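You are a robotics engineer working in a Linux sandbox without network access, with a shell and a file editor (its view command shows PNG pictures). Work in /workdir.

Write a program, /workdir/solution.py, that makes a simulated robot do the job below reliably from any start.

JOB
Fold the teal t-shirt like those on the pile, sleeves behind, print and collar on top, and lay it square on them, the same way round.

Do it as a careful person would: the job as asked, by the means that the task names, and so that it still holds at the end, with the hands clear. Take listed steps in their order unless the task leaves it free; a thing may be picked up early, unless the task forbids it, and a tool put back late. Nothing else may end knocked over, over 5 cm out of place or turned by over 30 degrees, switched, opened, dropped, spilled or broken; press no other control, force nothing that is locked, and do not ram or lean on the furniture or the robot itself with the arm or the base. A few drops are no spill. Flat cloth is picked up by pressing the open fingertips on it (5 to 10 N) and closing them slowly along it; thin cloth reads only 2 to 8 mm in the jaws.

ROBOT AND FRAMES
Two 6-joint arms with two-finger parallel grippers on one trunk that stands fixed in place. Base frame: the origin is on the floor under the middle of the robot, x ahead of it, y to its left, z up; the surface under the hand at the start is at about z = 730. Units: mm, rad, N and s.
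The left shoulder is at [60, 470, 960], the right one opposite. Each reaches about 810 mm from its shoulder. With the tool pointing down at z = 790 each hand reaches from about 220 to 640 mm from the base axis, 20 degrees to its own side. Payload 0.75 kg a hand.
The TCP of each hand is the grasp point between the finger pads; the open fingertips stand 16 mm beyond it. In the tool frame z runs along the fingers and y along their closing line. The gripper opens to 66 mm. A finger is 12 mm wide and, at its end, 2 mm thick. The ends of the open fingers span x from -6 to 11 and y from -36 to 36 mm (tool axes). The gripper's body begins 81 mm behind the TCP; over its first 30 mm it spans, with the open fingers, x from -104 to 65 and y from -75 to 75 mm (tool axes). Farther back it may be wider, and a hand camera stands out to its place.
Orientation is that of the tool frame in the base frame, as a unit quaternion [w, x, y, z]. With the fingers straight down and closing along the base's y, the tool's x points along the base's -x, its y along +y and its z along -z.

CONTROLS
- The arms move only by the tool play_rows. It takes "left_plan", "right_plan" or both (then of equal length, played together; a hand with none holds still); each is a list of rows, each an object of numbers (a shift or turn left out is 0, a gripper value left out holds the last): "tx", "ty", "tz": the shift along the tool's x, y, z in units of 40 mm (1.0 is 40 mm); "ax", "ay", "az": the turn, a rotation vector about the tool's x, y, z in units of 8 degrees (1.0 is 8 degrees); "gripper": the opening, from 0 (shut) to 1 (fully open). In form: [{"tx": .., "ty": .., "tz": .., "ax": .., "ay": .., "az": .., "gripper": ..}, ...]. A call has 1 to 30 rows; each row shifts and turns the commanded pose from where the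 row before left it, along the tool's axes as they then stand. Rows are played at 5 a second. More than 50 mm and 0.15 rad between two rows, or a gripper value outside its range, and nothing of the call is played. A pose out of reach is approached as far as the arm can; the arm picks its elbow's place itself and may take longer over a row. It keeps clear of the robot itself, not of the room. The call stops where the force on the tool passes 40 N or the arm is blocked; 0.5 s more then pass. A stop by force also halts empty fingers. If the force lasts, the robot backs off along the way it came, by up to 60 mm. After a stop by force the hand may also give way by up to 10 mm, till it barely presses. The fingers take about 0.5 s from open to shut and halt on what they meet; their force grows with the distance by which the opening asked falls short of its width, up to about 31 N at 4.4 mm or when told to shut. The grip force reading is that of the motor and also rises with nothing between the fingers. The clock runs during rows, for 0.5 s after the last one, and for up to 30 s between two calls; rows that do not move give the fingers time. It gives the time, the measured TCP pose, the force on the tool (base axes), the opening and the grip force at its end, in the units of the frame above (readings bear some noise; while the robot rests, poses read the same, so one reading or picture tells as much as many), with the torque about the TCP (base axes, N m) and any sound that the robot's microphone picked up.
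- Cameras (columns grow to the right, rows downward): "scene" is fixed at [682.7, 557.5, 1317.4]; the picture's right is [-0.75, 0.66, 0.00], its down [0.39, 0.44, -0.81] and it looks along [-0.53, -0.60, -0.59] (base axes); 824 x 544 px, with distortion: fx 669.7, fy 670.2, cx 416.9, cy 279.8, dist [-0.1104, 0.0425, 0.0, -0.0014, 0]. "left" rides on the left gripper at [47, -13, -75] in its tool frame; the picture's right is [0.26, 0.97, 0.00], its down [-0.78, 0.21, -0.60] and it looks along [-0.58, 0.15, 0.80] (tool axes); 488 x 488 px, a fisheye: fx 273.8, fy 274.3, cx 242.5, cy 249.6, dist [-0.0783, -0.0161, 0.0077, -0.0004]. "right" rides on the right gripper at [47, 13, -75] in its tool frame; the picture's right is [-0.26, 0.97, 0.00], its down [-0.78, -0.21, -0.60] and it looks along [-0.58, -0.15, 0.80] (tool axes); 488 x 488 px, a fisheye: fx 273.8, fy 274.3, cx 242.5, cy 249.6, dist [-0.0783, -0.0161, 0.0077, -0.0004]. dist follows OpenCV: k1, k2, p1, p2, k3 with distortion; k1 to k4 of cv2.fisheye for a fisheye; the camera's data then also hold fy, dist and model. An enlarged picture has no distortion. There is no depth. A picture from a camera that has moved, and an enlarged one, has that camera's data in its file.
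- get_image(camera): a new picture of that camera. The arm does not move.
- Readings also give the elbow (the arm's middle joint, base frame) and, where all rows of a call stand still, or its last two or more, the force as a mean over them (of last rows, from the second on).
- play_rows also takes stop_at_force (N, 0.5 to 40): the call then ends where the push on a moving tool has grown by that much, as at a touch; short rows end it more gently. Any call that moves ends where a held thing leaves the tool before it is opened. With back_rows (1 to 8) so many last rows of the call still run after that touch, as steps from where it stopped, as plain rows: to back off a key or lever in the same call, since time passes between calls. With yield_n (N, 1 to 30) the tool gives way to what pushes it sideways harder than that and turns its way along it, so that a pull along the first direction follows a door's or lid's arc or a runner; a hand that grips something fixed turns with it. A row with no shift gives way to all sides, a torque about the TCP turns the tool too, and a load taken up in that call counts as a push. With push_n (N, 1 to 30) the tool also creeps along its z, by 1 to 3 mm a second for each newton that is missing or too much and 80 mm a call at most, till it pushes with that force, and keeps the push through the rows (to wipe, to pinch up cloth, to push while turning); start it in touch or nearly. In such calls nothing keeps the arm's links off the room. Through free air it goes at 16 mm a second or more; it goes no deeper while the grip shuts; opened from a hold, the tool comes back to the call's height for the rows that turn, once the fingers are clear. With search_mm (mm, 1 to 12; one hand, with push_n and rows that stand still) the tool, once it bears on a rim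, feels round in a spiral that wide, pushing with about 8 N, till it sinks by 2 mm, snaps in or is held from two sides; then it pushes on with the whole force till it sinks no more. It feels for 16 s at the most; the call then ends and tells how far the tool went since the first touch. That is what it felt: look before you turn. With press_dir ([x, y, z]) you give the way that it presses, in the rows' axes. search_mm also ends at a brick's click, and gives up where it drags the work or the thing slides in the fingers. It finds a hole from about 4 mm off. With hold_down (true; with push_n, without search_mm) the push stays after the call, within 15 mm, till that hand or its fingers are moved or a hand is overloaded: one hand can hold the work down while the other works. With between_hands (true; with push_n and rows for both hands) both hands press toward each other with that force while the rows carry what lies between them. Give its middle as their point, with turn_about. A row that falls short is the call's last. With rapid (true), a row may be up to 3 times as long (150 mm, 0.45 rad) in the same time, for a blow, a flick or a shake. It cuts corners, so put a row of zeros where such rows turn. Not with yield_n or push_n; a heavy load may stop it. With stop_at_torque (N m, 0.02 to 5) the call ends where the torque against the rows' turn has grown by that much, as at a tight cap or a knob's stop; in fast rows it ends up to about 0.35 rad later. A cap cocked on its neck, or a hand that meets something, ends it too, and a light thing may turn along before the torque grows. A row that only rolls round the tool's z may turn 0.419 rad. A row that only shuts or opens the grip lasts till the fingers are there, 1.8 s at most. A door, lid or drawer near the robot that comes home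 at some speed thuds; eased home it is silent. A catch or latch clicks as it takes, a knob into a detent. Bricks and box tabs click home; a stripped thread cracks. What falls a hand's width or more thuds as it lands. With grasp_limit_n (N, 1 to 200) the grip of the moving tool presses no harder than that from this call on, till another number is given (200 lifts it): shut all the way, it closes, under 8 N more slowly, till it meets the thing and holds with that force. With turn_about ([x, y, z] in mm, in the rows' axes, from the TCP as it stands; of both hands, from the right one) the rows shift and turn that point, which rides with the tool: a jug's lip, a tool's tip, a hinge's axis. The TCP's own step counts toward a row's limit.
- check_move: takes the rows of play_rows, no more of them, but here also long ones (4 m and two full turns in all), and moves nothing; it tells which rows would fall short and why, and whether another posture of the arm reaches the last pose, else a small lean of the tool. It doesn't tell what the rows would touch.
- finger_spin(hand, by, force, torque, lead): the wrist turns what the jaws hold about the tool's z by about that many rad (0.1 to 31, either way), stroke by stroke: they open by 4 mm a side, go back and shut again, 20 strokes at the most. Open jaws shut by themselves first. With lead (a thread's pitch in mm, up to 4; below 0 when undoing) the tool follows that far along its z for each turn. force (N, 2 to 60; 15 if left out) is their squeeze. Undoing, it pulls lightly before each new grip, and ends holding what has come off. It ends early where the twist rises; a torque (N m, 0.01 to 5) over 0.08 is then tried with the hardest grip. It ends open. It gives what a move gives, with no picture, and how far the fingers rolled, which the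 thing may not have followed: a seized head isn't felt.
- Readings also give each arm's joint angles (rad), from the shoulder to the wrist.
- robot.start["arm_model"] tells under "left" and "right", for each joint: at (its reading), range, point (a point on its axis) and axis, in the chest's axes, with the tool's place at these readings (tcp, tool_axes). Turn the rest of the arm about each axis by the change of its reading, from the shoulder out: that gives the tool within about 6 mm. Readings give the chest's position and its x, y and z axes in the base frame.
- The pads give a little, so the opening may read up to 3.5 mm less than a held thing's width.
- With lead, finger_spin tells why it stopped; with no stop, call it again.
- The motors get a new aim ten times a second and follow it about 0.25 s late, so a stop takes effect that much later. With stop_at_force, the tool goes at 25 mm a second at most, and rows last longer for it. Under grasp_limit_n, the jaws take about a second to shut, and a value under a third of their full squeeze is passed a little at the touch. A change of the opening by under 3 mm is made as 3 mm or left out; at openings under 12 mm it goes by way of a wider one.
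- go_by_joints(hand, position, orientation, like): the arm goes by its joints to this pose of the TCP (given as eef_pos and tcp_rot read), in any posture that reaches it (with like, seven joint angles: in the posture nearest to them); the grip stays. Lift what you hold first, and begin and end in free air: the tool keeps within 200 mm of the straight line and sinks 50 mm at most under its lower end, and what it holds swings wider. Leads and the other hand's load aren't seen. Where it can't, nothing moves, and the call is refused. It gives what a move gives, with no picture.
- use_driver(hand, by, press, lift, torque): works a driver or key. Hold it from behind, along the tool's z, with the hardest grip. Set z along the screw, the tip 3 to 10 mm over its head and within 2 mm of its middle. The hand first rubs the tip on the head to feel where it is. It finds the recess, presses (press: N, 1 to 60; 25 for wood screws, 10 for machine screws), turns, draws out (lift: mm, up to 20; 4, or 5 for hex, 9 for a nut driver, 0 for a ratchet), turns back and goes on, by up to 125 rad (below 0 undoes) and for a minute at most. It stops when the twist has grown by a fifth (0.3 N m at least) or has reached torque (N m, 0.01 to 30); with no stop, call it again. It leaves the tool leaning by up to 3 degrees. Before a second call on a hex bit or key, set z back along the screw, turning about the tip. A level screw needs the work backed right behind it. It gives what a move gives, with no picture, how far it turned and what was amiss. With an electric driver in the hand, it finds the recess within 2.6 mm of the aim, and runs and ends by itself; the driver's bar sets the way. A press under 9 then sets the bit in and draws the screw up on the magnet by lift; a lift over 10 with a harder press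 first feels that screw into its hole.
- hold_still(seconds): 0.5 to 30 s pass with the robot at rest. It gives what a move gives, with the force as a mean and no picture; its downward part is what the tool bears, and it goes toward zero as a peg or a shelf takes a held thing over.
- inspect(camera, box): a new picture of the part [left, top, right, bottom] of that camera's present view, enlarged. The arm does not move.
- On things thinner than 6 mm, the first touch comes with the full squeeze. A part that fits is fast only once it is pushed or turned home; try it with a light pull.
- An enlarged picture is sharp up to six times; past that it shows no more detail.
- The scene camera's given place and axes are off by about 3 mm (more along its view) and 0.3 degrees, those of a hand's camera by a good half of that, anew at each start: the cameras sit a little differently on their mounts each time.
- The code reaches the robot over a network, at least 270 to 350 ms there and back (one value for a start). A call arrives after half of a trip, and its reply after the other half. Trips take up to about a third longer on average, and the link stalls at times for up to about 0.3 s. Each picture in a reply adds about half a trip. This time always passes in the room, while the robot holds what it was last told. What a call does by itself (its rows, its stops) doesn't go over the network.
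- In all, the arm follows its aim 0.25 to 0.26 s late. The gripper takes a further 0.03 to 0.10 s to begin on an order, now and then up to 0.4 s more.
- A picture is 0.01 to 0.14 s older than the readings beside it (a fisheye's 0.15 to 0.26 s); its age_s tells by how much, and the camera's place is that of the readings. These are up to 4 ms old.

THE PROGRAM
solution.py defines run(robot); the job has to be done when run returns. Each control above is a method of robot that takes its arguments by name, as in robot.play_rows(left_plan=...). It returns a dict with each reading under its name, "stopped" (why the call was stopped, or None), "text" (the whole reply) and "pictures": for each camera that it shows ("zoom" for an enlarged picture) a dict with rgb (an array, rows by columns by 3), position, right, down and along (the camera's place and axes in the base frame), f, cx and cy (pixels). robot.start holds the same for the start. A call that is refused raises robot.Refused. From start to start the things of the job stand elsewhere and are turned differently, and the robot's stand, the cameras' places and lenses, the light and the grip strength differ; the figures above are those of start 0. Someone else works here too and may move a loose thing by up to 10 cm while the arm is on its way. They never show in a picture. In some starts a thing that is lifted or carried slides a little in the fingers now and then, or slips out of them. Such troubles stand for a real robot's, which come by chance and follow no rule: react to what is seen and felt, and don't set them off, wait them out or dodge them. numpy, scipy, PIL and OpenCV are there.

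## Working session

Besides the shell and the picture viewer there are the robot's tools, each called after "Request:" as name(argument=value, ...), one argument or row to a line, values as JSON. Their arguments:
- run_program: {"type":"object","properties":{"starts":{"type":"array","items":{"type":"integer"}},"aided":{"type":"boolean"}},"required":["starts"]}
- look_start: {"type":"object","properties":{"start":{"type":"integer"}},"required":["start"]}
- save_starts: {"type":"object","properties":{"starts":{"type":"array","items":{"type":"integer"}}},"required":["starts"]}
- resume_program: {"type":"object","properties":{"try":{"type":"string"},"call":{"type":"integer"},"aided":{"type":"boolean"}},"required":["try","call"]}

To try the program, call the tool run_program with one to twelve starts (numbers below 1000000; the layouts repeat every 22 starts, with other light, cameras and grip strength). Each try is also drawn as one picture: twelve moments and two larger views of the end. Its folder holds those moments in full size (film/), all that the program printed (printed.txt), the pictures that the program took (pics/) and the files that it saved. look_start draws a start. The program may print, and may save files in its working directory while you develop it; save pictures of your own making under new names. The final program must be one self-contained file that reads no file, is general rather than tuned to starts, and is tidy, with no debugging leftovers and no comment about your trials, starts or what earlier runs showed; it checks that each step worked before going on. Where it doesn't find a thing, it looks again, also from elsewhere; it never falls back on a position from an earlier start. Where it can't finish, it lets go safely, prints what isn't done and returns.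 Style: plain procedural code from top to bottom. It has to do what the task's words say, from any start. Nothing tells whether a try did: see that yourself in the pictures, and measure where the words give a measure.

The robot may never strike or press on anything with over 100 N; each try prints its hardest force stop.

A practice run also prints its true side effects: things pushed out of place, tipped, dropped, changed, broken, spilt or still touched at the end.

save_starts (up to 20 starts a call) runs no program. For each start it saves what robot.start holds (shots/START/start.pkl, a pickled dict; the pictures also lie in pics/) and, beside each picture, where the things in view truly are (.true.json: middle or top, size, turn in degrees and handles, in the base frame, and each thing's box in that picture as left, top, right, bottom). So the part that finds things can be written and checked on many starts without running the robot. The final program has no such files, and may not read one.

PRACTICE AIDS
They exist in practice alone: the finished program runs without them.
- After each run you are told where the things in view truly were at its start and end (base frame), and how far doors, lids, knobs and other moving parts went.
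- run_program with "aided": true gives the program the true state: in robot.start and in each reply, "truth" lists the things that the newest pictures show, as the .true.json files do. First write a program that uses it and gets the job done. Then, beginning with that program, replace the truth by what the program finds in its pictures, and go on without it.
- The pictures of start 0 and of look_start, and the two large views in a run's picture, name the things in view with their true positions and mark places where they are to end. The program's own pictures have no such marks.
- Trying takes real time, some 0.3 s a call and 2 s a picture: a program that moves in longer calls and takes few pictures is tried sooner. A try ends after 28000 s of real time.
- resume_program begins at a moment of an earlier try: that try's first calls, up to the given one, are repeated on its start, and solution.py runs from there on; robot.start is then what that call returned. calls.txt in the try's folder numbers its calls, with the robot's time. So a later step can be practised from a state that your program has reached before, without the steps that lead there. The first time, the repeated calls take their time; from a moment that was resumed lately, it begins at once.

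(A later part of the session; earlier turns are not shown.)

```bash
cd /workdir/src; ls -la; wc -l a_base.py b_see.py c_move.py d_look.py e_job.py z_dev.py; cat build.py; cat z_tuck.py
```

```text
total 116
drwxr-xr-x 2 agent agent  4096 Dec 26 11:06 .
drwxr-xr-x 8 agent agent  4096 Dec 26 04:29 ..
-rw-r--r-- 1 agent agent  2159 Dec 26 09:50 a_base.py
-rw-r--r-- 1 agent agent  7015 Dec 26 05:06 b_see.py
-rw-r--r-- 1 agent agent   410 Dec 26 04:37 build.py
-rw-r--r-- 1 agent agent 10378 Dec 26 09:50 c_move.py
-rw-r--r-- 1 agent agent  5496 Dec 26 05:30 d_look.py
-rw-r--r-- 1 agent agent 18331 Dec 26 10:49 e_job.py
-rw-r--r-- 1 agent agent 22037 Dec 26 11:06 z_cp.py
-rw-r--r-- 1 agent agent  2698 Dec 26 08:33 z_dev.py
-rw-r--r-- 1 agent agent  1301 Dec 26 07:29 z_film.py
-rw-r--r-- 1 agent agent   184 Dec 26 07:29 z_lay.py
-rw-r--r-- 1 agent agent   545 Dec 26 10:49 z_lay2.py
-rw-r--r-- 1 agent agent   409 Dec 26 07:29 z_res.py
-rw-r--r-- 1 agent agent  1477 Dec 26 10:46 z_ret.py
-rw-r--r-- 1 agent agent  1601 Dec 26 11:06 z_tuck.py
   70 a_base.py
  140 b_see.py
  223 c_move.py
  119 d_look.py
  397 e_job.py
   45 z_dev.py
  994 total
import sys,re
src="".join(open('/workdir/src/%s.py'%n).read() for n in ('a_base','b_see','c_move','d_look','e_job'))
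if len(sys.argv)>1 and sys.argv[1]=='final':
    src="".join(l for l in src.splitlines(True) if not l.rstrip().endswith('#DEV'))
else:
    src+=open('/workdir/src/z_dev.py').read()
    for n in sys.argv[1:]: src+=open('/workdir/src/%s.py'%n).read()
open('/workdir/solution.py','w').write(src)

def quad(tag):
    rep = state["robot"].get_image(camera="scene")
    t = [a for a in rep.get("truth", []) if a["name"] == "teal t-shirt"]; S = state["pile"]
    s = sorted([(a["centre"][2], np.r_[a["centre"][:2], a["yaw"] + 90]) for a in rep.get("truth", []) if a["name"].startswith("folded")], key=lambda v: -v[0])
    if s and s[0][0] > 755: S = s[0][1]
    if t:
        ab = np.array([within(S, q) for q in t[0]["corners"]])
        log("F", tag, S, [ab[np.argmax(ab @ np.array(w))].round().astype(int).tolist() for w in ((-1, 1), (1, 1), (-1, -1), (1, -1))], "neck", np.array(within(S, t[0]["neck"])), "top", t[0]["top_z"], *[np.r_[within(S, pose_of(h)[0]), pose_of(h)[0][2] - PILE_TOP].round() for h in HANDS])
def tuck(pile, a):
    hold = level(LEFT, at(pile, a, 60, PILE_TOP + 8), pile[2] - 90)
    axes = lean(down(pile[2] + 90), pile[2] + 90, 15)
    way = [(at(pile, a, b, PILE_TOP + z), axes) for b, z in ((-140, 70), (-140, 12), (-122, 8), (-94, -14), (-112, -10), (-120, 70))]
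    travel({LEFT: (hold[0] + 60 * UP, hold[1]), RIGHT: way[0]}, 66)
    move({LEFT: hold, RIGHT: way[1]}, pace=12); quad("down")
    move({RIGHT: way[2]}, {RIGHT: way[3]}, pace=6); quad("in")
    move({RIGHT: way[4]}, {RIGHT: way[5]}, pace=15)
    move({LEFT: (hold[0] + 60 * UP, hold[1])}, pace=15); quad("up")
def run(robot):
    resume(robot); pile = state["pile"]; log("pile", pile, [pile]); survey(pile, "laid"); quad("start")
    move({RIGHT: (at(pile, 0, -140, PILE_TOP + 200), down(pile[2] + 90))}, pace=45)
    for a in (-75, 50): tuck(pile, a)
    travel({LEFT: REST[LEFT]}); survey(pile, "laid")
```

```bash
cd /workdir/src; cat e_job.py
```

```text
# ---------------------------------------------------------------- folding

def abreast(line, half, ahead, height):
    """Both hands side by side across a line (a frame), their fingers closing along it."""
    return {hand: (at(line, ahead, SIDE[hand] * half, TABLE + height), down(line[2] - SIDE[hand] * 90)) for hand in HANDS}


def grips_across(line, left, right):
    """Both hands on the table at these (a, b), their fingers closing along a line."""
    return {hand: level(hand, at(line, *spot), line[2] - SIDE[hand] * 90) for hand, spot in zip(HANDS, (left, right))}


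def take_hem(shirt):
    """Picks the shirt up by its hem, first drawing that away from the robot if it lies too near."""
    for attempt in range(5):
        before = scene_view()
        lack = 240 - min(at(shirt, HEM, b)[0] for b in (-143, 143))
        ahead = HEM + (105 if lack > 0 else 22)
        station = grips_across(shirt, (ahead, 143), (ahead, -143))
        hover(station, 36)
        if attempt > 2 or not changed(before):
            pinch(station, 36)
            if lack <= 0:
                return shirt
            way = (lack + 16) * heading(shirt[2])
            move(shifted(way / 3 + 25 * UP), shifted(way + 18 * UP), pace=10)
            let_go(24, 90 * UP)
            shirt = shirt + way
        shirt = find_hem(shirt)
        tell("dragged")  #DEV
    raise Trouble("the hem stays too near the robot to be picked up")


def turn_over(shirt):
    """Hangs the shirt by its hem and lays it out again print up; returns about where it then lies."""
    half, length = half_span() + 2, COLLAR - HEM - 22
    hem, line = np.array([*at(shirt, HEM, 0)[:2], shirt[2]]), np.array([205., 92., -10.])
    hung = abreast(line, half, 5, length + 25)
    move(abreast(hem, half, 50, 60), abreast((hem + line) / 2, half, 90, 250), hung, pace=28)
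    settle(hung)
    show("hung")  #DEV
    check_hold()
    move(abreast(line, half, 55, length - 18), abreast(line, half, 410, 60), abreast(line, half, 455, 14), pace=18)
    show("laid")  #DEV
    check_hold()
    let_go(26, 15 * heading(line[2]) + 30 * UP, 110 * UP)
    return np.array([*at(line, 150, 0)[:2], line[2] + 180])


def take_middle(laid):
    """Picks the shirt up near both side seams, half way between collar and hem.

    Wrinkles skew the print, so the line that the shirt was laid out along counts as well.
    """
    shirt = laid
    for attempt in range(3):
        shirt, views = find_front(shirt, TABLE + 5, PRINT + 0.5 * (SHOULDERS + FLANKS))
        shirt[2] += np.clip(0.6 * (laid[2] - shirt[2]), -3, 3)
        tell("flipped")  #DEV
        before, offsets = scene_view(), {}
        for hand in HANDS:
            reach = edge(views[hand], shirt, (FOLD - 10, -SIDE[hand] * 100), (0, -SIDE[hand]), 80)
            offsets[hand] = 143 if reach is None else np.clip(100 + reach - 23, 110, 145)
        log("offsets", offsets)  #DEV
        station = grips_across(shirt - [0, 0, 180], (-FOLD, offsets[LEFT]), (-FOLD - 8, -offsets[RIGHT]))
        hover(station, 36)
        if not changed(before):
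            break
    pinch(station, 36)


def fold_in_half():
    """Hangs the shirt from its middle and lays it down doubled, print on top; returns about where it then lies."""
    checkpoint("half")  #DEV
    half, length = half_span() + 3, COLLAR - FOLD
    line = np.array([218., 172., 0.])
    lifted = {hand: (pose_of(hand)[0] + [-30, 0, 60], down(-SIDE[hand] * 90)) for hand in HANDS}
    hung = abreast(line, half, 0, length + 30)
    move(lifted, abreast(line, half, 60, 190), hung, pace=18)
    settle(hung)
    show("hung")  #DEV
    check_hold()
    laid = abreast(line, half, 282, 12)
    move(*[abreast(line, half, *point) for point in ((6, 188), (115, 176), (205, 135), (262, 58))], laid, pace=15)
    settle(laid)
    show("halved")  #DEV
    check_hold()
    let_go(26, np.array([10, 0, 30]), np.array([10, 0, 110]))
    return np.array([*at(line, 165, 0)[:2], 180])


def find_doubled(near):
    """Finds the doubled shirt; returns its frame, the a of its fold and the points of the table that it covers."""
    shirt, views = find_front(near, TABLE + 14, PRINT + 0.5 * SHOULDERS)
    reach = edge(views[RIGHT] + views[LEFT], shirt, (-70, CREASE), (-1, 0), 110)
    a, b = within(shirt, np.moveaxis(GRID, -1, 0))
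    cloth = GRID[(views[RIGHT] > 0.5) & (np.abs(a) < 140) & (np.abs(b) < 275)][::5]
    tell("half"); log("fold", reach, "cloth to y", cloth[:, 1].min())  #DEV
    return shirt, FOLD if reach is None else -70 - reach, cloth


def in_file(line, half, aside, z, swung):
    """Both hands on a line along the shirt, the right one at the collar; swung goes from 0 to 1 as they change places.

    Their bodies have no room side by side, so they lean out of each other's way.
    """
    right, left, sideways = (np.interp(swung, [0, 0.5, 0.75, 1], leans)
                             for leans in ([30, 20, 12, 0], [0, 12, 16, 16], [0, 0, 20, 35]))
    yaw = line[2]
    return {RIGHT: (at(line, half, aside, z), lean(down(yaw - 180), yaw - 180, right)),
            LEFT: (at(line, -half, aside, z), lean(lean(down(yaw), yaw, left), yaw - 90, sideways))}


def take_side(shirt):
    """Picks the doubled shirt up along the line of one side fold.

    Returns the frames that the middle between the hands has there and is to have on the pile.
    """
    for attempt in range(3):
        pile = state["pile"] = find_pile(state["pile"])
        before = scene_view()
        shirt, fold, _ = find_doubled(shirt)
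        middle = np.clip(fold + 15, -125, -95) + 80
        start = np.array([*at(shirt, middle, CREASE)[:2], shirt[2]])
        station = in_file(start, 80, 0, TABLE + 7, 0)
        apart = {hand: (tip + [0, SIDE[hand] * 120, 170], down(shirt[2] - (180 if hand == RIGHT else 310)))
                 for hand, (tip, axes) in station.items()}
        travel(apart, 54)
        move({hand: (tip + 90 * UP, axes) for hand, (tip, axes) in station.items()}, pace=30)
        if attempt == 2 or not changed(before):
            break
        move(apart, pace=30)
    pinch(station, 54, 12)
    return start, np.array([*at(pile, middle - (fold + COLLAR) / 2, 0)[:2], pile[2] + 357])


def swing_round(start, end):
    """Hangs the doubled shirt from that line and swings it round over the pile; returns half the hands' span."""
    half = half_span() + 1
    top = PILE_TOP + 375
    move(*[in_file(start, half, -aside, TABLE + height, 0) for aside, height in ((30, 60), (40, 200), (20, 380))], pace=18, opening=0)
    show("hung")  #DEV
    check_hold()
    move(*[in_file(start + (end - start) * share, half, 60 * share, top, share) for share in np.linspace(0, 1, 9)[1:]])
    settle(in_file(end, half, 60, top, 1))
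    show("turned"); tell("turned")  #DEV
    check_hold()
    return half


# The way of the left and the right hand over the pile, each as (b, height).
TO_AND_FRO = [((36, 335), (38, 335)), ((-5, 266), (-5, 280)), ((-71, 238), (-68, 236)), ((-99, 186), (-110, 188)),
              ((-92, 168), (-101, 170)), ((31, 62), (30, 62)), ((78, 22), (78, 22))]


def fold_onto_pile(end, half):
    """Lays the hanging shirt on the pile to and fro, so that both of its sides come to lie under its front."""
    checkpoint("lay", end, half)  #DEV
    stations = [{hand: in_file(end, half, aside, PILE_TOP + height, 1)[hand] for hand, (aside, height) in zip(HANDS, points)}
                for points in TO_AND_FRO]
    laid = stations[-1]
    move(*stations, pace=12)
    settle(laid)
    show("laid"); tell("laid")  #DEV
    check_hold()
    out = heading(end[2] + 90)
    let_go(28, 18 * out + 25 * UP, 30 * out + 130 * UP)
    move({**shifted(np.array([0, 200, 40]), [LEFT]), **shifted(np.array([0, -100, 40]), [RIGHT])}, pace=40)


# ---------------------------------------------------------------- sliding the pile
# A push is (its heading in the pile's frame, its length, its slant from that heading, the turn that it gives).
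# The fingers widen upward: with the tips tilted inward only they touch the pile, and what lies on it is spared.

PUSH_HEIGHT = {0: 3, 90: 6, 180: 6, -90: 10}


def slid(pile, push, share=1.):
    """The pile after a share of a push, or of each of many."""
    face, length, slant, spin = np.transpose(push)
    way = np.radians(pile[2] + face + slant + spin * share / 2)
    return pile + share * np.stack([length * np.cos(way), length * np.sin(way), spin], -1)


def against(pile, face, offset, choices):
    """The right hand's pose low at a side of the pile, for the first (tilt, gap) that the arm can take, or None."""
    frame = pile + [0, 0, face]
    for tilt, gap in choices:
        tip = at(frame, -PILE_HALF[face % 180] - gap, offset, TABLE + PUSH_HEIGHT[face])
        axes = lean(down(pile[2] if face == 180 else frame[2]), frame[2], tilt)
        if overreach(RIGHT, tip, axes) <= -3 and wrist_free(RIGHT, tip, axes) and crowding(RIGHT, tip, axes) <= 0:
            return tip, axes
    return None


def stroke(pile, push, loaded):
    """The poses for a push with both open fingertips, the first of them clear of the pile, or None."""
    face, length, slant, spin = push
    offset = -PILE_HALF[face % 180] * np.tan(np.radians(slant)) - 110 ** 2 * np.radians(spin) / length
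    if abs(offset) > PILE_HALF[(face + 90) % 180] - 42:
        return None
    clear = [(tilt, max(29, 33 - 1.2 * tilt)) for tilt in range(26, -20, -3)] if loaded else [(-19, 35 if pile[1] > -355 else 29)]
    touching = [(tilt, max(2, 11 - 0.45 * tilt)) for tilt in (range(26, -5, -3) if loaded else [-19])]
    poses = [against(pile, face, offset, clear)]
    for share in np.linspace(0, 1, 5):
        if poses[-1] is not None:
            poses.append(against(slid(pile, push, share), face, offset, touching))
    return None if poses[-1] is None else poses


def pushes(face, lengths, slants, curves):
    return np.array([(face, length, slant, curve * length / 200) for length in lengths for slant in slants for curve in curves])


FETCHES = {face: pushes(face, range(10, 300, 10), range(-most, most + 1, 6), range(-48, 49, 8)) for face, most in ((90, 24), (180, 12))}
RETURNS = [pushes(face, range(10, 300, 10), (-6, 0, 6), range(-48, 49, 8)) for face in (-90, 0, 180)]
DETOURS = [push for face in (-90, 0) for push in pushes(face, range(60, 181, 30), [0], (-40, -20, 0, 20, 40, 60))]


def shove(poses):
    """Comes down beside the pile, pushes and goes up again; tells whether the pile was still there to be pushed.

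    The push is brisk: the pile judders as it slides, and all that time what lies on it creeps.
    """
    before, (tip, axes) = scene_view(), poses[0]
    travel({RIGHT: (tip + 150 * UP, axes)})
    if changed(before):
        return False
    move({RIGHT: (tip + 25 * UP, axes)}, pace=30)
    move({RIGHT: poses[0]}, {RIGHT: poses[1]}, pace=10)
    show("down")  #DEV
    move(*[{RIGHT: pose} for pose in poses[2:]], pace=42)
    show("pushed")  #DEV
    move(shifted((poses[-1][0] - pose_of(RIGHT)[0]) * [1, 1, 0], [RIGHT]))
    show("pushed")  #DEV
    back = poses[-2][0] - poses[-1][0]
    back *= 12 / np.linalg.norm(back)
    move(shifted(back + 5 * UP, [RIGHT]), shifted(2 * back + 160 * UP, [RIGHT]), pace=25)
    return True


def strain(pile):
    """By how much the pile lies beyond where both hands can lay the shirt on it."""
    def distance(hand, a, b):
        return np.linalg.norm((at(pile, a, b) - SHOULDER[hand])[:2])
    return max(distance(LEFT, -100, -100) - 765, distance(LEFT, -100, 82) - 670,
               distance(RIGHT, 65, 82) - 670, 260 - at(pile, -100, 82)[0])


def push_nearer(pile, cloth, ahead):
    """The next push toward where both hands reach the pile, at about this x and clear of the cloth, or None."""
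    def goal_from(frame):
        return within(frame - [0, 0, (frame[2] + 6) / 2], (ahead, -170))

    def cost(push):
        frame = slid(pile, push)
        effort = 0.2 * push[1] + 0.6 * abs(push[2]) + 0.3 * abs(push[3])
        if push[0] == 180:
            return effort + abs(np.dot(goal_from(frame), (1, 0.1))) + abs(frame[2] + 6)
        a, b = within(frame, cloth.T)
        nearness = 125 - b[np.abs(a) < 135].min(initial=999)
        return effort + 5 * max(strain(frame) + 4, 0) + 3 * max(nearness, 0) + 0.5 * abs(frame[0] - ahead) + 1.5 * abs(frame[2] + 5)

    faces = (180, 90) if np.dot(goal_from(pile), (1, 0.5)) < 0 and pile[0] > 425 else (90,)
    return next((push for face in faces for push in sorted(FETCHES[face], key=cost) if stroke(pile, push, False)), None)


def fetch_pile(cloth):
    """Finds the pile and pushes it within reach of both hands."""
    pile = state["pile"] = find_pile(np.array([420., -320., 0.]), radius=260, swing=60)
    ahead = np.clip(pile[0] - 60, 385, 410)
    for _ in range(6):
        push = None if strain(pile) < 10 and pile[0] < 430 else push_nearer(pile, cloth, ahead)
        if push is None:
            break
        log("push", push, slid(pile, push), round(strain(slid(pile, push))))  #DEV
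        if shove(stroke(pile, push, False)):
            state.setdefault("home", pile)
            pile = slid(pile, push)
        pile = state["pile"] = find_pile(pile)
    if strain(pile) > 20:
        raise Trouble("the pile does not come within reach of both hands")


def miss(pile, home):
    return np.linalg.norm((pile - home) * [1, 1, 1.8], axis=-1)


def way_back(pile, home, count):
    """The cost and the first push of the best way home in at most so many pushes."""
    best = (np.interp(miss(pile, home), [10, 28, 1000], [30, 84, 7000]), None)
    direct = [many[np.argmin(miss(slid(pile, many), home) + 0.15 * np.abs(many[:, 2:]).sum(1))] for many in RETURNS]
    for push in direct + (DETOURS if count > 1 else []):
        end = slid(pile, push)
        poses = count > 0 and miss(end, home) < miss(pile, home) - 8 and stroke(pile, push, True)
        if poses:
            tilts = [np.degrees(-axes[2, 0]) * (-1 if push[0] == 180 else 1) for tip, axes in poses]
            upright = 2 * max((12 if push[0] == 0 else 19) - min(tilts[1:]), 0) + 2 * max(4 - tilts[0], 0)
            cramped = 2 * max(275 - poses[0][0][0], 0)
            cost = 20 + upright + cramped + way_back(end, home, count - 1)[0]
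            if cost < best[0]:
                best = (cost, push)
    return best


def return_pile():
    """Pushes the pile back to its place, but not against the robot's plate.

    It follows the pile by the print on top, and looks again part way through a long push.
    """
    pile, top, home = state["pile"], state["top"], state["home"]
    aim = home + [max(6, 205 - min(at(home, -PILE_HALF[0], b)[0] for b in (-95, 95))), -9, 0]
    a, b = within(top, pile)
    for _ in range(8):
        log("return", pile, aim, miss(pile, aim))  #DEV
        push = way_back(pile, aim, 3)[1] if miss(pile, aim) > 20 else None
        if push is None:
            break
        if push[1] > 170:
            push = push * [1, 0.6, 1, 0.6]
        log("stroke", push, miss(slid(pile, push), aim), [round(np.degrees(np.arcsin(-p[1][2, 0]))) for p in stroke(pile, push, True)])  #DEV
        seen = find_pile(slid(top, push) if shove(stroke(pile, push, True)) else top, SHIRT_PRINT)
        pile = state["pile"] = np.array([*at(seen, a, b)[:2], pile[2] + seen[2] - top[2]])
        top = seen
    if np.linalg.norm((pile - home)[:2] + [0, 7]) > 45 or abs(pile[2] - home[2]) > 27:
        raise Trouble("no push takes it any nearer")


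# ---------------------------------------------------------------- the job

REST = {hand: (np.array([330., SIDE[hand] * 330., TABLE + 270]), down(-SIDE[hand] * 45)) for hand in HANDS}


def pat_down():
    """Presses the folds flat, then looks where the shirt lies on the pile."""
    pile = state["pile"]
    spots = [(-72, 66), (0, 66), (66, 66), (66, -66), (0, -66), (-72, -66), (-72, 0)]
    above, low = ([{RIGHT: (at(pile, a, b, PILE_TOP + height), down(pile[2] + 90))} for a, b in spots] for height in (75, 5))
    travel(above[0], 40)
    for over, on in zip(above, low):
        move(over, pace=30)
        move(on, pace=12)
        show("pat")  #DEV
        move(over)
    move(shifted(60 * UP, [RIGHT]), pace=30)
    top = state["top"] = find_pile(pile, SHIRT_PRINT)
    log("packet", within(pile, top), top[2] - pile[2]); survey(pile, "laid")  #DEV
    if np.abs(within(pile, top)).max() > 25 or abs(top[2] - pile[2]) > 12:
        print("Not done: the shirt does not lie square on the pile.")


def fold_and_stack():
    start = state["robot"].start["pictures"]
    near = search(sum(top_view(camera, TABLE + 3) for camera in start.values()), FLAT_SHIRT, np.array([550., 100., 0.]), 600, 60)
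    shirt, cameras, errors = find_flat_shirt(near)
    correct_hands(cameras, errors)
    tell("flat")  #DEV
    take_middle(turn_over(take_hem(shirt)))
    shirt, _, cloth = find_doubled(fold_in_half())
    travel({LEFT: REST[LEFT]})
    fetch_pile(cloth)
    checkpoint("side", shirt)  #DEV
    start, end = take_side(shirt)
    fold_onto_pile(end, swing_round(start, end))
    travel({LEFT: REST[LEFT]})
    pat_down()
    checkpoint("return")  #DEV
    if "home" in state:
        return_pile()
    survey(state["pile"], "home")  #DEV
    travel(REST)


def set_down():
    """Lowers whatever the hands still hold, lets go of it and lifts them clear."""
    state["aim"].update({hand: pose_of(hand) for hand in HANDS})
    shut = [hand for hand in HANDS if state["reply"][hand + "_gripper_width"] < 15]
    try:
        if shut:
            move(shifted(min(0, PILE_TOP + 60 - min(pose_of(hand)[0][2] for hand in shut)) * UP, shut))
        let_go(40, max(0, TABLE + 220 - min(pose_of(hand)[0][2] for hand in HANDS)) * UP)
    except (Trouble, state["robot"].Refused):
        state["robot"].play_rows(left_plan=[{"gripper": 1}], right_plan=[{"gripper": 1}])


def run(robot):
    state.clear()
    state.update(robot=robot, reply=robot.start, error={hand: (np.zeros(3), np.eye(3)) for hand in HANDS})
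    state.update(command={hand: reading(hand) for hand in HANDS}, aim={hand: pose_of(hand) for hand in HANDS})
    try:
        fold_and_stack()
    except (Trouble, robot.Refused) as trouble:
        log("TROUBLE", trouble)  #DEV
        set_down()
        print("Not done:", "the pile is not back in its place" if "top" in state else "the shirt is not folded and stacked", "-", trouble)
    finish()  #DEV
```

```bash
cd /workdir/src; cat a_base.py b_see.py; cat z_dev.py z_res.py
```

```text
import re

import cv2
import numpy as np
from scipy.ndimage import map_coordinates
from scipy.optimize import least_squares, minimize
from scipy.spatial.transform import Rotation

# ---------------------------------------------------------------- the robot and the garment

LEFT, RIGHT = "left", "right"
HANDS = (LEFT, RIGHT)
SIDE = {LEFT: 1, RIGHT: -1}
SHOULDER = {LEFT: np.array([60., 470., 960.]), RIGHT: np.array([60., -470., 960.])}
UP = np.array([0., 0., 1.])
TABLE = 730.
PILE_TOP = TABLE + 42
PILE_PRINT, SHIRT_PRINT = TABLE + 37, TABLE + 66
PILE_HALF = {0: 115., 90: 95.}

# A frame is (x, y, yaw in degrees). Its origin is the middle of the folded front panel,
# a runs toward the collar and b to the left of that.
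HEM, FOLD, COLLAR = -344., -121., 104.
BODY, CREASE = 167., 104.
HALF_OUTLINE = [(HEM, BODY), (-83, BODY), (-95, 204), (-5, 259), (59, 157), (93, 68), (COLLAR, 52), (94, 34), (90.5, 15)]
LEAVES = [[(-67, 1), (-64, 29), (-45, 42), (-46, 18)], [(-44, 1), (-41, 22), (-22, 35), (-24, 14)],
          [(-22, 2), (-19, 19), (0, 29), (-2, 12)], [(0, 2), (4, 15), (22, 23), (20, 9)]]

state = {}


class Trouble(Exception):
    """A step did not work and cannot be made good."""


def heading(deg):
    return np.array([np.cos(np.radians(deg)), np.sin(np.radians(deg)), 0.])


def wrap(deg):
    return (deg + 180) % 360 - 180


def at(frame, a, b, z=TABLE):
    return np.array([frame[0], frame[1], z]) + a * heading(frame[2]) + b * heading(frame[2] + 90)


def within(frame, point):
    """The a and b of a point."""
    x, y, (cos, sin, _) = point[0] - frame[0], point[1] - frame[1], heading(frame[2])
    return x * cos + y * sin, y * cos - x * sin


def turn(vector):
    return Rotation.from_rotvec(vector).as_matrix()


def turn_between(first, second):
    return Rotation.from_matrix(first.T @ second).as_rotvec()


def down(yaw):
    """Fingers straight down, closing across the direction yaw, the camera behind them."""
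    return turn(np.radians(yaw) * UP) @ np.diag([-1., 1., -1.])


def lean(axes, toward, deg):
    """Swings the fingertips toward a direction."""
    return turn(np.radians(deg) * heading(toward - 90)) @ axes


# ---------------------------------------------------------------- seeing

PIXEL = 2.
CORNER = np.array([40., -660.])
GRID = np.stack(np.meshgrid(np.arange(CORNER[0], 880, PIXEL), np.arange(CORNER[1], 660, PIXEL), indexing="ij"), -1)
OWN = np.stack(np.meshgrid(*[np.arange(-420, 421, PIXEL)] * 2, indexing="ij"), -1)


def depth_in(polygons):
    """How far each point of OWN lies inside the polygons (below 0 outside)."""
    mask = np.zeros((1681, 1681), np.uint8)
    for polygon in polygons:
        cv2.fillPoly(mask, [np.round((np.array(polygon)[:, ::-1] + 420) * 2).astype(np.int32)], 1)
    inside, outside = (cv2.distanceTransform(m, cv2.DIST_L2, 5) for m in (mask, 1 - mask))
    return np.float64(inside - outside)[::4, ::4] / 2


def mirrored(points):
    return [(a, -b) for a, b in reversed(points)]


IN_SHIRT = depth_in([HALF_OUTLINE + mirrored(HALF_OUTLINE)])
IN_PRINT = depth_in(LEAVES + [mirrored(leaf) for leaf in LEAVES])

# Patterns weigh where cloth (above 0) and where print or table (below 0) should show.
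FLAT_SHIRT = np.clip(IN_SHIRT / 3, -1, 1) * (np.abs(IN_SHIRT) < 25)
PRINT = np.clip(-IN_PRINT, -1.6, 1) * (IN_PRINT > -9) * (np.abs(OWN[..., 1]) > 3)
HEM_END = FLAT_SHIRT * (OWN[..., 0] < HEM + 75)
SHOULDERS = FLAT_SHIRT * (OWN[..., 0] > 40) * (np.abs(OWN[..., 1]) < 150)
FLANKS = FLAT_SHIRT * (OWN[..., 0] > -220) * (OWN[..., 0] < -110)


def project(camera, points):
    """The pixels at which a camera sees points; those that it cannot see fall off the picture."""
    x, y, z = np.moveaxis((points - camera["position"]) @ np.array([camera[k] for k in ("right", "down", "along")]).T, -1, 0)
    k = camera["dist"]
    r = np.hypot(x, y) + 1e-9
    angle = np.arctan2(r, z)
    if camera["model"] == "fisheye":
        seen = angle < 1.1
        scale = angle * np.polyval([*k[::-1], 1], angle ** 2) / r
        u, v = x * scale, y * scale
    else:
        seen = angle < 0.8
        x, y = x / np.maximum(z, 1), y / np.maximum(z, 1)
        rr = x * x + y * y
        scale = np.polyval([k[4], k[1], k[0], 1], rr)
        u = x * scale + 2 * k[2] * x * y + k[3] * (rr + 2 * x * x)
        v = y * scale + 2 * k[3] * x * y + k[2] * (rr + 2 * y * y)
    return np.where(seen, camera["f"] * u + camera["cx"], -9), camera["fy"] * v + camera["cy"]


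def top_view(camera, z):
    """The plane at height z from above: 1 for teal, -1 for light things, 0 for dark or unseen ones."""
    red, green, blue = np.moveaxis(cv2.GaussianBlur(camera["rgb"].astype(np.float32), (0, 0), 0.8), -1, 0)
    teal = (np.minimum(green, 1.4 * blue) - red) / (green + red + 12)
    cloth = np.median(green[teal > 0.2]) if (teal > 0.2).any() else 100
    dark = cv2.morphologyEx(np.uint8((teal < 0.12) & (red < 0.68 * cloth)), cv2.MORPH_OPEN, np.ones((4, 4)))
    picture = np.clip((teal - 0.13) / 0.07, -1, 1) * (1 - cv2.dilate(dark, np.ones((5, 5))))
    u, v = project(camera, np.dstack([GRID, np.full(GRID.shape[:2], z)]))
    return cv2.remap(np.float32(picture), np.float32(u), np.float32(v), cv2.INTER_LINEAR)


def sample(view, frame, own):
    """What a top view shows at points given by their a and b."""
    points = frame[:2] + own @ np.array([heading(frame[2]), heading(frame[2] + 90)])[:, :2]
    return map_coordinates(view, np.moveaxis((points - CORNER) / PIXEL, -1, 0), float, order=2, prefilter=False)


def search(view, pattern, near, radius, swing):
    """The frame, within radius and swing of another, in which a pattern best fits a top view."""
    half = int(np.hypot(*OWN[pattern != 0].T).max() / PIXEL) + 1
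    middle = OWN.shape[0] // 2
    padded = np.pad(view, half)
    far = np.linalg.norm(GRID - near[:2], axis=-1) > radius
    best = (-np.inf, near)
    for yaw in near[2] + np.arange(-swing, swing + 1, 5):
        matrix = cv2.getRotationMatrix2D((middle, middle), yaw, 1) + [[0, 0, half - middle]] * 2
        score = cv2.matchTemplate(padded, cv2.warpAffine(np.float32(pattern), matrix, (2 * half + 1,) * 2), cv2.TM_CCORR)
        score[far] = -np.inf
        cell = np.unravel_index(score.argmax(), score.shape)
        if score[cell] > best[0]:
            best = (score[cell], np.array([*GRID[cell], yaw]))
    return best[1]


def refine(view, pattern, frame):
    """Returns the nearest best fit, the share of the pattern that shows and how well that agrees."""
    own, weight = OWN[pattern != 0], pattern[pattern != 0]
    frame = minimize(lambda f: -sample(view, f, own) @ weight, frame, method="Nelder-Mead",
                     options=dict(initial_simplex=frame - 1 + 4 * np.eye(4, 3), xatol=0.1, fatol=1)).x
    shown = sample(view, frame, own)
    seen = np.abs(shown) @ np.abs(weight) + 1e-6
    return frame, seen / np.abs(weight).sum(), shown @ weight / seen


def rim_rays(camera):
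    """Rays from a camera to where cloth borders on the table."""
    view = top_view(camera, TABLE + 3)
    cloth = np.uint8(view > 0)
    rim = (cloth > cv2.erode(cloth, np.ones((3, 3)))) & (cv2.erode(view, np.ones((5, 5))) < -0.6)
    rim &= cv2.dilate(view, np.ones((5, 5))) > 0.6
    rim &= cv2.dilate(cv2.erode(np.uint8(view == 0), np.ones((2, 2))), np.ones((7, 7))) == 0
    points = np.c_[GRID[rim], np.full(rim.sum(), TABLE + 3)]
    rays = points - camera["position"]
    return rays[rays[:, 2] < -0.35 * np.linalg.norm(rays, axis=1)]


def rim_misfit(camera, rays, frame, error):
    """How far those rays miss the flat shirt's outline, if the camera is off by error (a shift and a turn)."""
    eye = camera["position"] + error[:3]
    rays = rays @ turn(error[3:]).T
    rays = rays * ((TABLE + 3 - eye[2]) / np.minimum(rays[:, 2], -1))[:, None]
    own = ((eye + rays)[:, :2] - frame[:2]) @ np.array([heading(frame[2]), heading(frame[2] + 90)])[:, :2].T
    miss = map_coordinates(IN_SHIRT, (own.T + 420) / PIXEL, order=1, mode="nearest") - PIXEL / 2
    return miss / (np.linalg.norm(rays, axis=1) / camera["f"] + 0.7)


def fit_cameras(cameras, frame):
    """Fits the flat shirt's frame and each camera's error together; also returns each camera's misfit."""
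    rays = {}
    for name, camera in cameras.items():
        found = rim_rays(camera)
        rays[name] = found[np.abs(rim_misfit(camera, found, frame, np.zeros(6))) < (8 if name == "scene" else 35)]
    spread = np.array([[3] * 3 + [0.005] * 3 if name == "scene" else [6] * 3 + [0.08] * 3 for name in cameras])

    def misfits(x):
        errors = x[3:].reshape(-1, 6) * spread
        return [rim_misfit(cameras[name], rays[name], frame + x[:3], error) for name, error in zip(cameras, errors)]

    x = np.zeros(3 + spread.size)
    for scale in (5, 1.5, 0.5):
        def residuals(x):
            miss = 0.3 * np.concatenate(misfits(x)) / scale
            return np.r_[scale * np.sign(miss) * np.sqrt(np.log1p(miss ** 2)), x[3:]]
        x = least_squares(residuals, x, max_nfev=40).x
    quality = [np.median(np.abs(miss)) if len(miss) > 150 else np.inf for miss in misfits(x)]
    return frame + x[:3], dict(zip(cameras, x[3:].reshape(-1, 6) * spread)), dict(zip(cameras, quality))


import time
np.set_printoptions(precision=1, suppress=True, linewidth=250, legacy="1.25")
T0 = time.time()
def log(*a):
    with open("log.txt", "a") as f: f.write(" ".join(str(np.round(x, 1)) if isinstance(x, (float, tuple)) else str(x) for x in a) + "\n")
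def show(tag):
    r = state["reply"]; t = "%s t=%.0f/%.0f %s" % (tag, r["t"], time.time() - T0, (r["stopped"] or "")[:45])
    for s in HANDS:
        t += " | %s %s e%s F%s w%s g%.0f" % (s[0], pose_of(s)[0].round().astype(int), (reading(s)[0] - state["command"][s][0]).round().astype(int), np.round(r[s + "_ft_force"]).astype(int), r[s + "_gripper_width"], r[s + "_grip_force"])
    log(t)
def pile_truth():
    t = {a["centre"][2]: a for c in ("scene", "right") for a in state["truth"].get(c, []) if a["name"].startswith("folded")}
    return [np.r_[t[k]["centre"][:2], t[k]["yaw"] + 90] for k in sorted(t)[::-1]]
def tell(tag):
    picture("scene")
    t = [a for c in ("scene", "right", "left") for a in state["truth"].get(c, []) if a["name"] == "teal t-shirt"]
    if t: t = t[0]; log("T", tag, "top", t["top_z"], "corners", np.array(t["corners"], int)[:, :2].tolist(), "own", np.array(t["own_corners"], int).tolist(), "neck", t["neck"], "open", t["lies_open"])
def zoom(p, r=200):
    c = state["robot"].start["pictures"]["scene"]; d = np.r_[p[:2], 780] - c["position"]; z = d @ c["along"]
    u, v, k = c["f"] * (d @ c["right"]) / z + c["cx"], c["f"] * (d @ c["down"]) / z + c["cy"], c["f"] * r / z
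    box = [max(0, u - k), max(0, v - 0.7 * k), min(823, u + k), min(543, v + 0.7 * k)]
    if box[2] - box[0] > 30 and box[3] - box[1] > 30: return state["robot"].inspect(camera="scene", box=[int(x) for x in box])
def finish():
    picture("right"); tell("end"); log("endpile", pile_truth()); show("end")

def survey(p, tag):
    M = np.array([[-0.26, 0.97, 0], [-0.78, -0.21, -0.6], [-0.58, -0.15, 0.8]]); M = Rotation.from_matrix(M).as_matrix()
    R = np.array([-heading(p[2]), heading(p[2] + 90), -UP]).T @ M
    eye = np.r_[p[:2], 1100] + 25 * heading(p[2]); st = {RIGHT: (eye - R @ [47, 13, -91], R)}
    travel(st); jaws(66, [RIGHT])
    state["robot"].inspect(camera="right", box=[102, 100, 382, 360]); picture("right"); tell(tag)
    log("S", tag, "pile", pile_truth()); zoom(p, 170)

def guard(f):
    def g(*a):
        try: return f(*a)
        except Exception as e: log("DEVERR", f.__name__, repr(e))
    return g
survey, tell, finish = map(guard, (survey, tell, finish))

import pickle
def checkpoint(tag, *args):
    keep = {k: v for k, v in state.items() if k not in ("robot", "reply", "truth")}
    pickle.dump((state["reply"]["t"], keep, args), open("cp_%s.pkl" % tag, "wb")); log("CP", tag, state["reply"]["t"])

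def resume(robot):
    state.clear(); state.update(robot=robot, reply=robot.start)
    name = min(CP, key=lambda k: sum(np.linalg.norm(CP[k][1]["command"][h][0] - reading(h)[0]) for h in HANDS) + 20 * abs(CP[k][0] - robot.start["t"]))
    state.update(CP[name][1]); log("RESUME", name)
    if "scene" not in robot.start["pictures"]: robot.start["pictures"]["scene"] = picture("scene")
    return CP[name][2]
```

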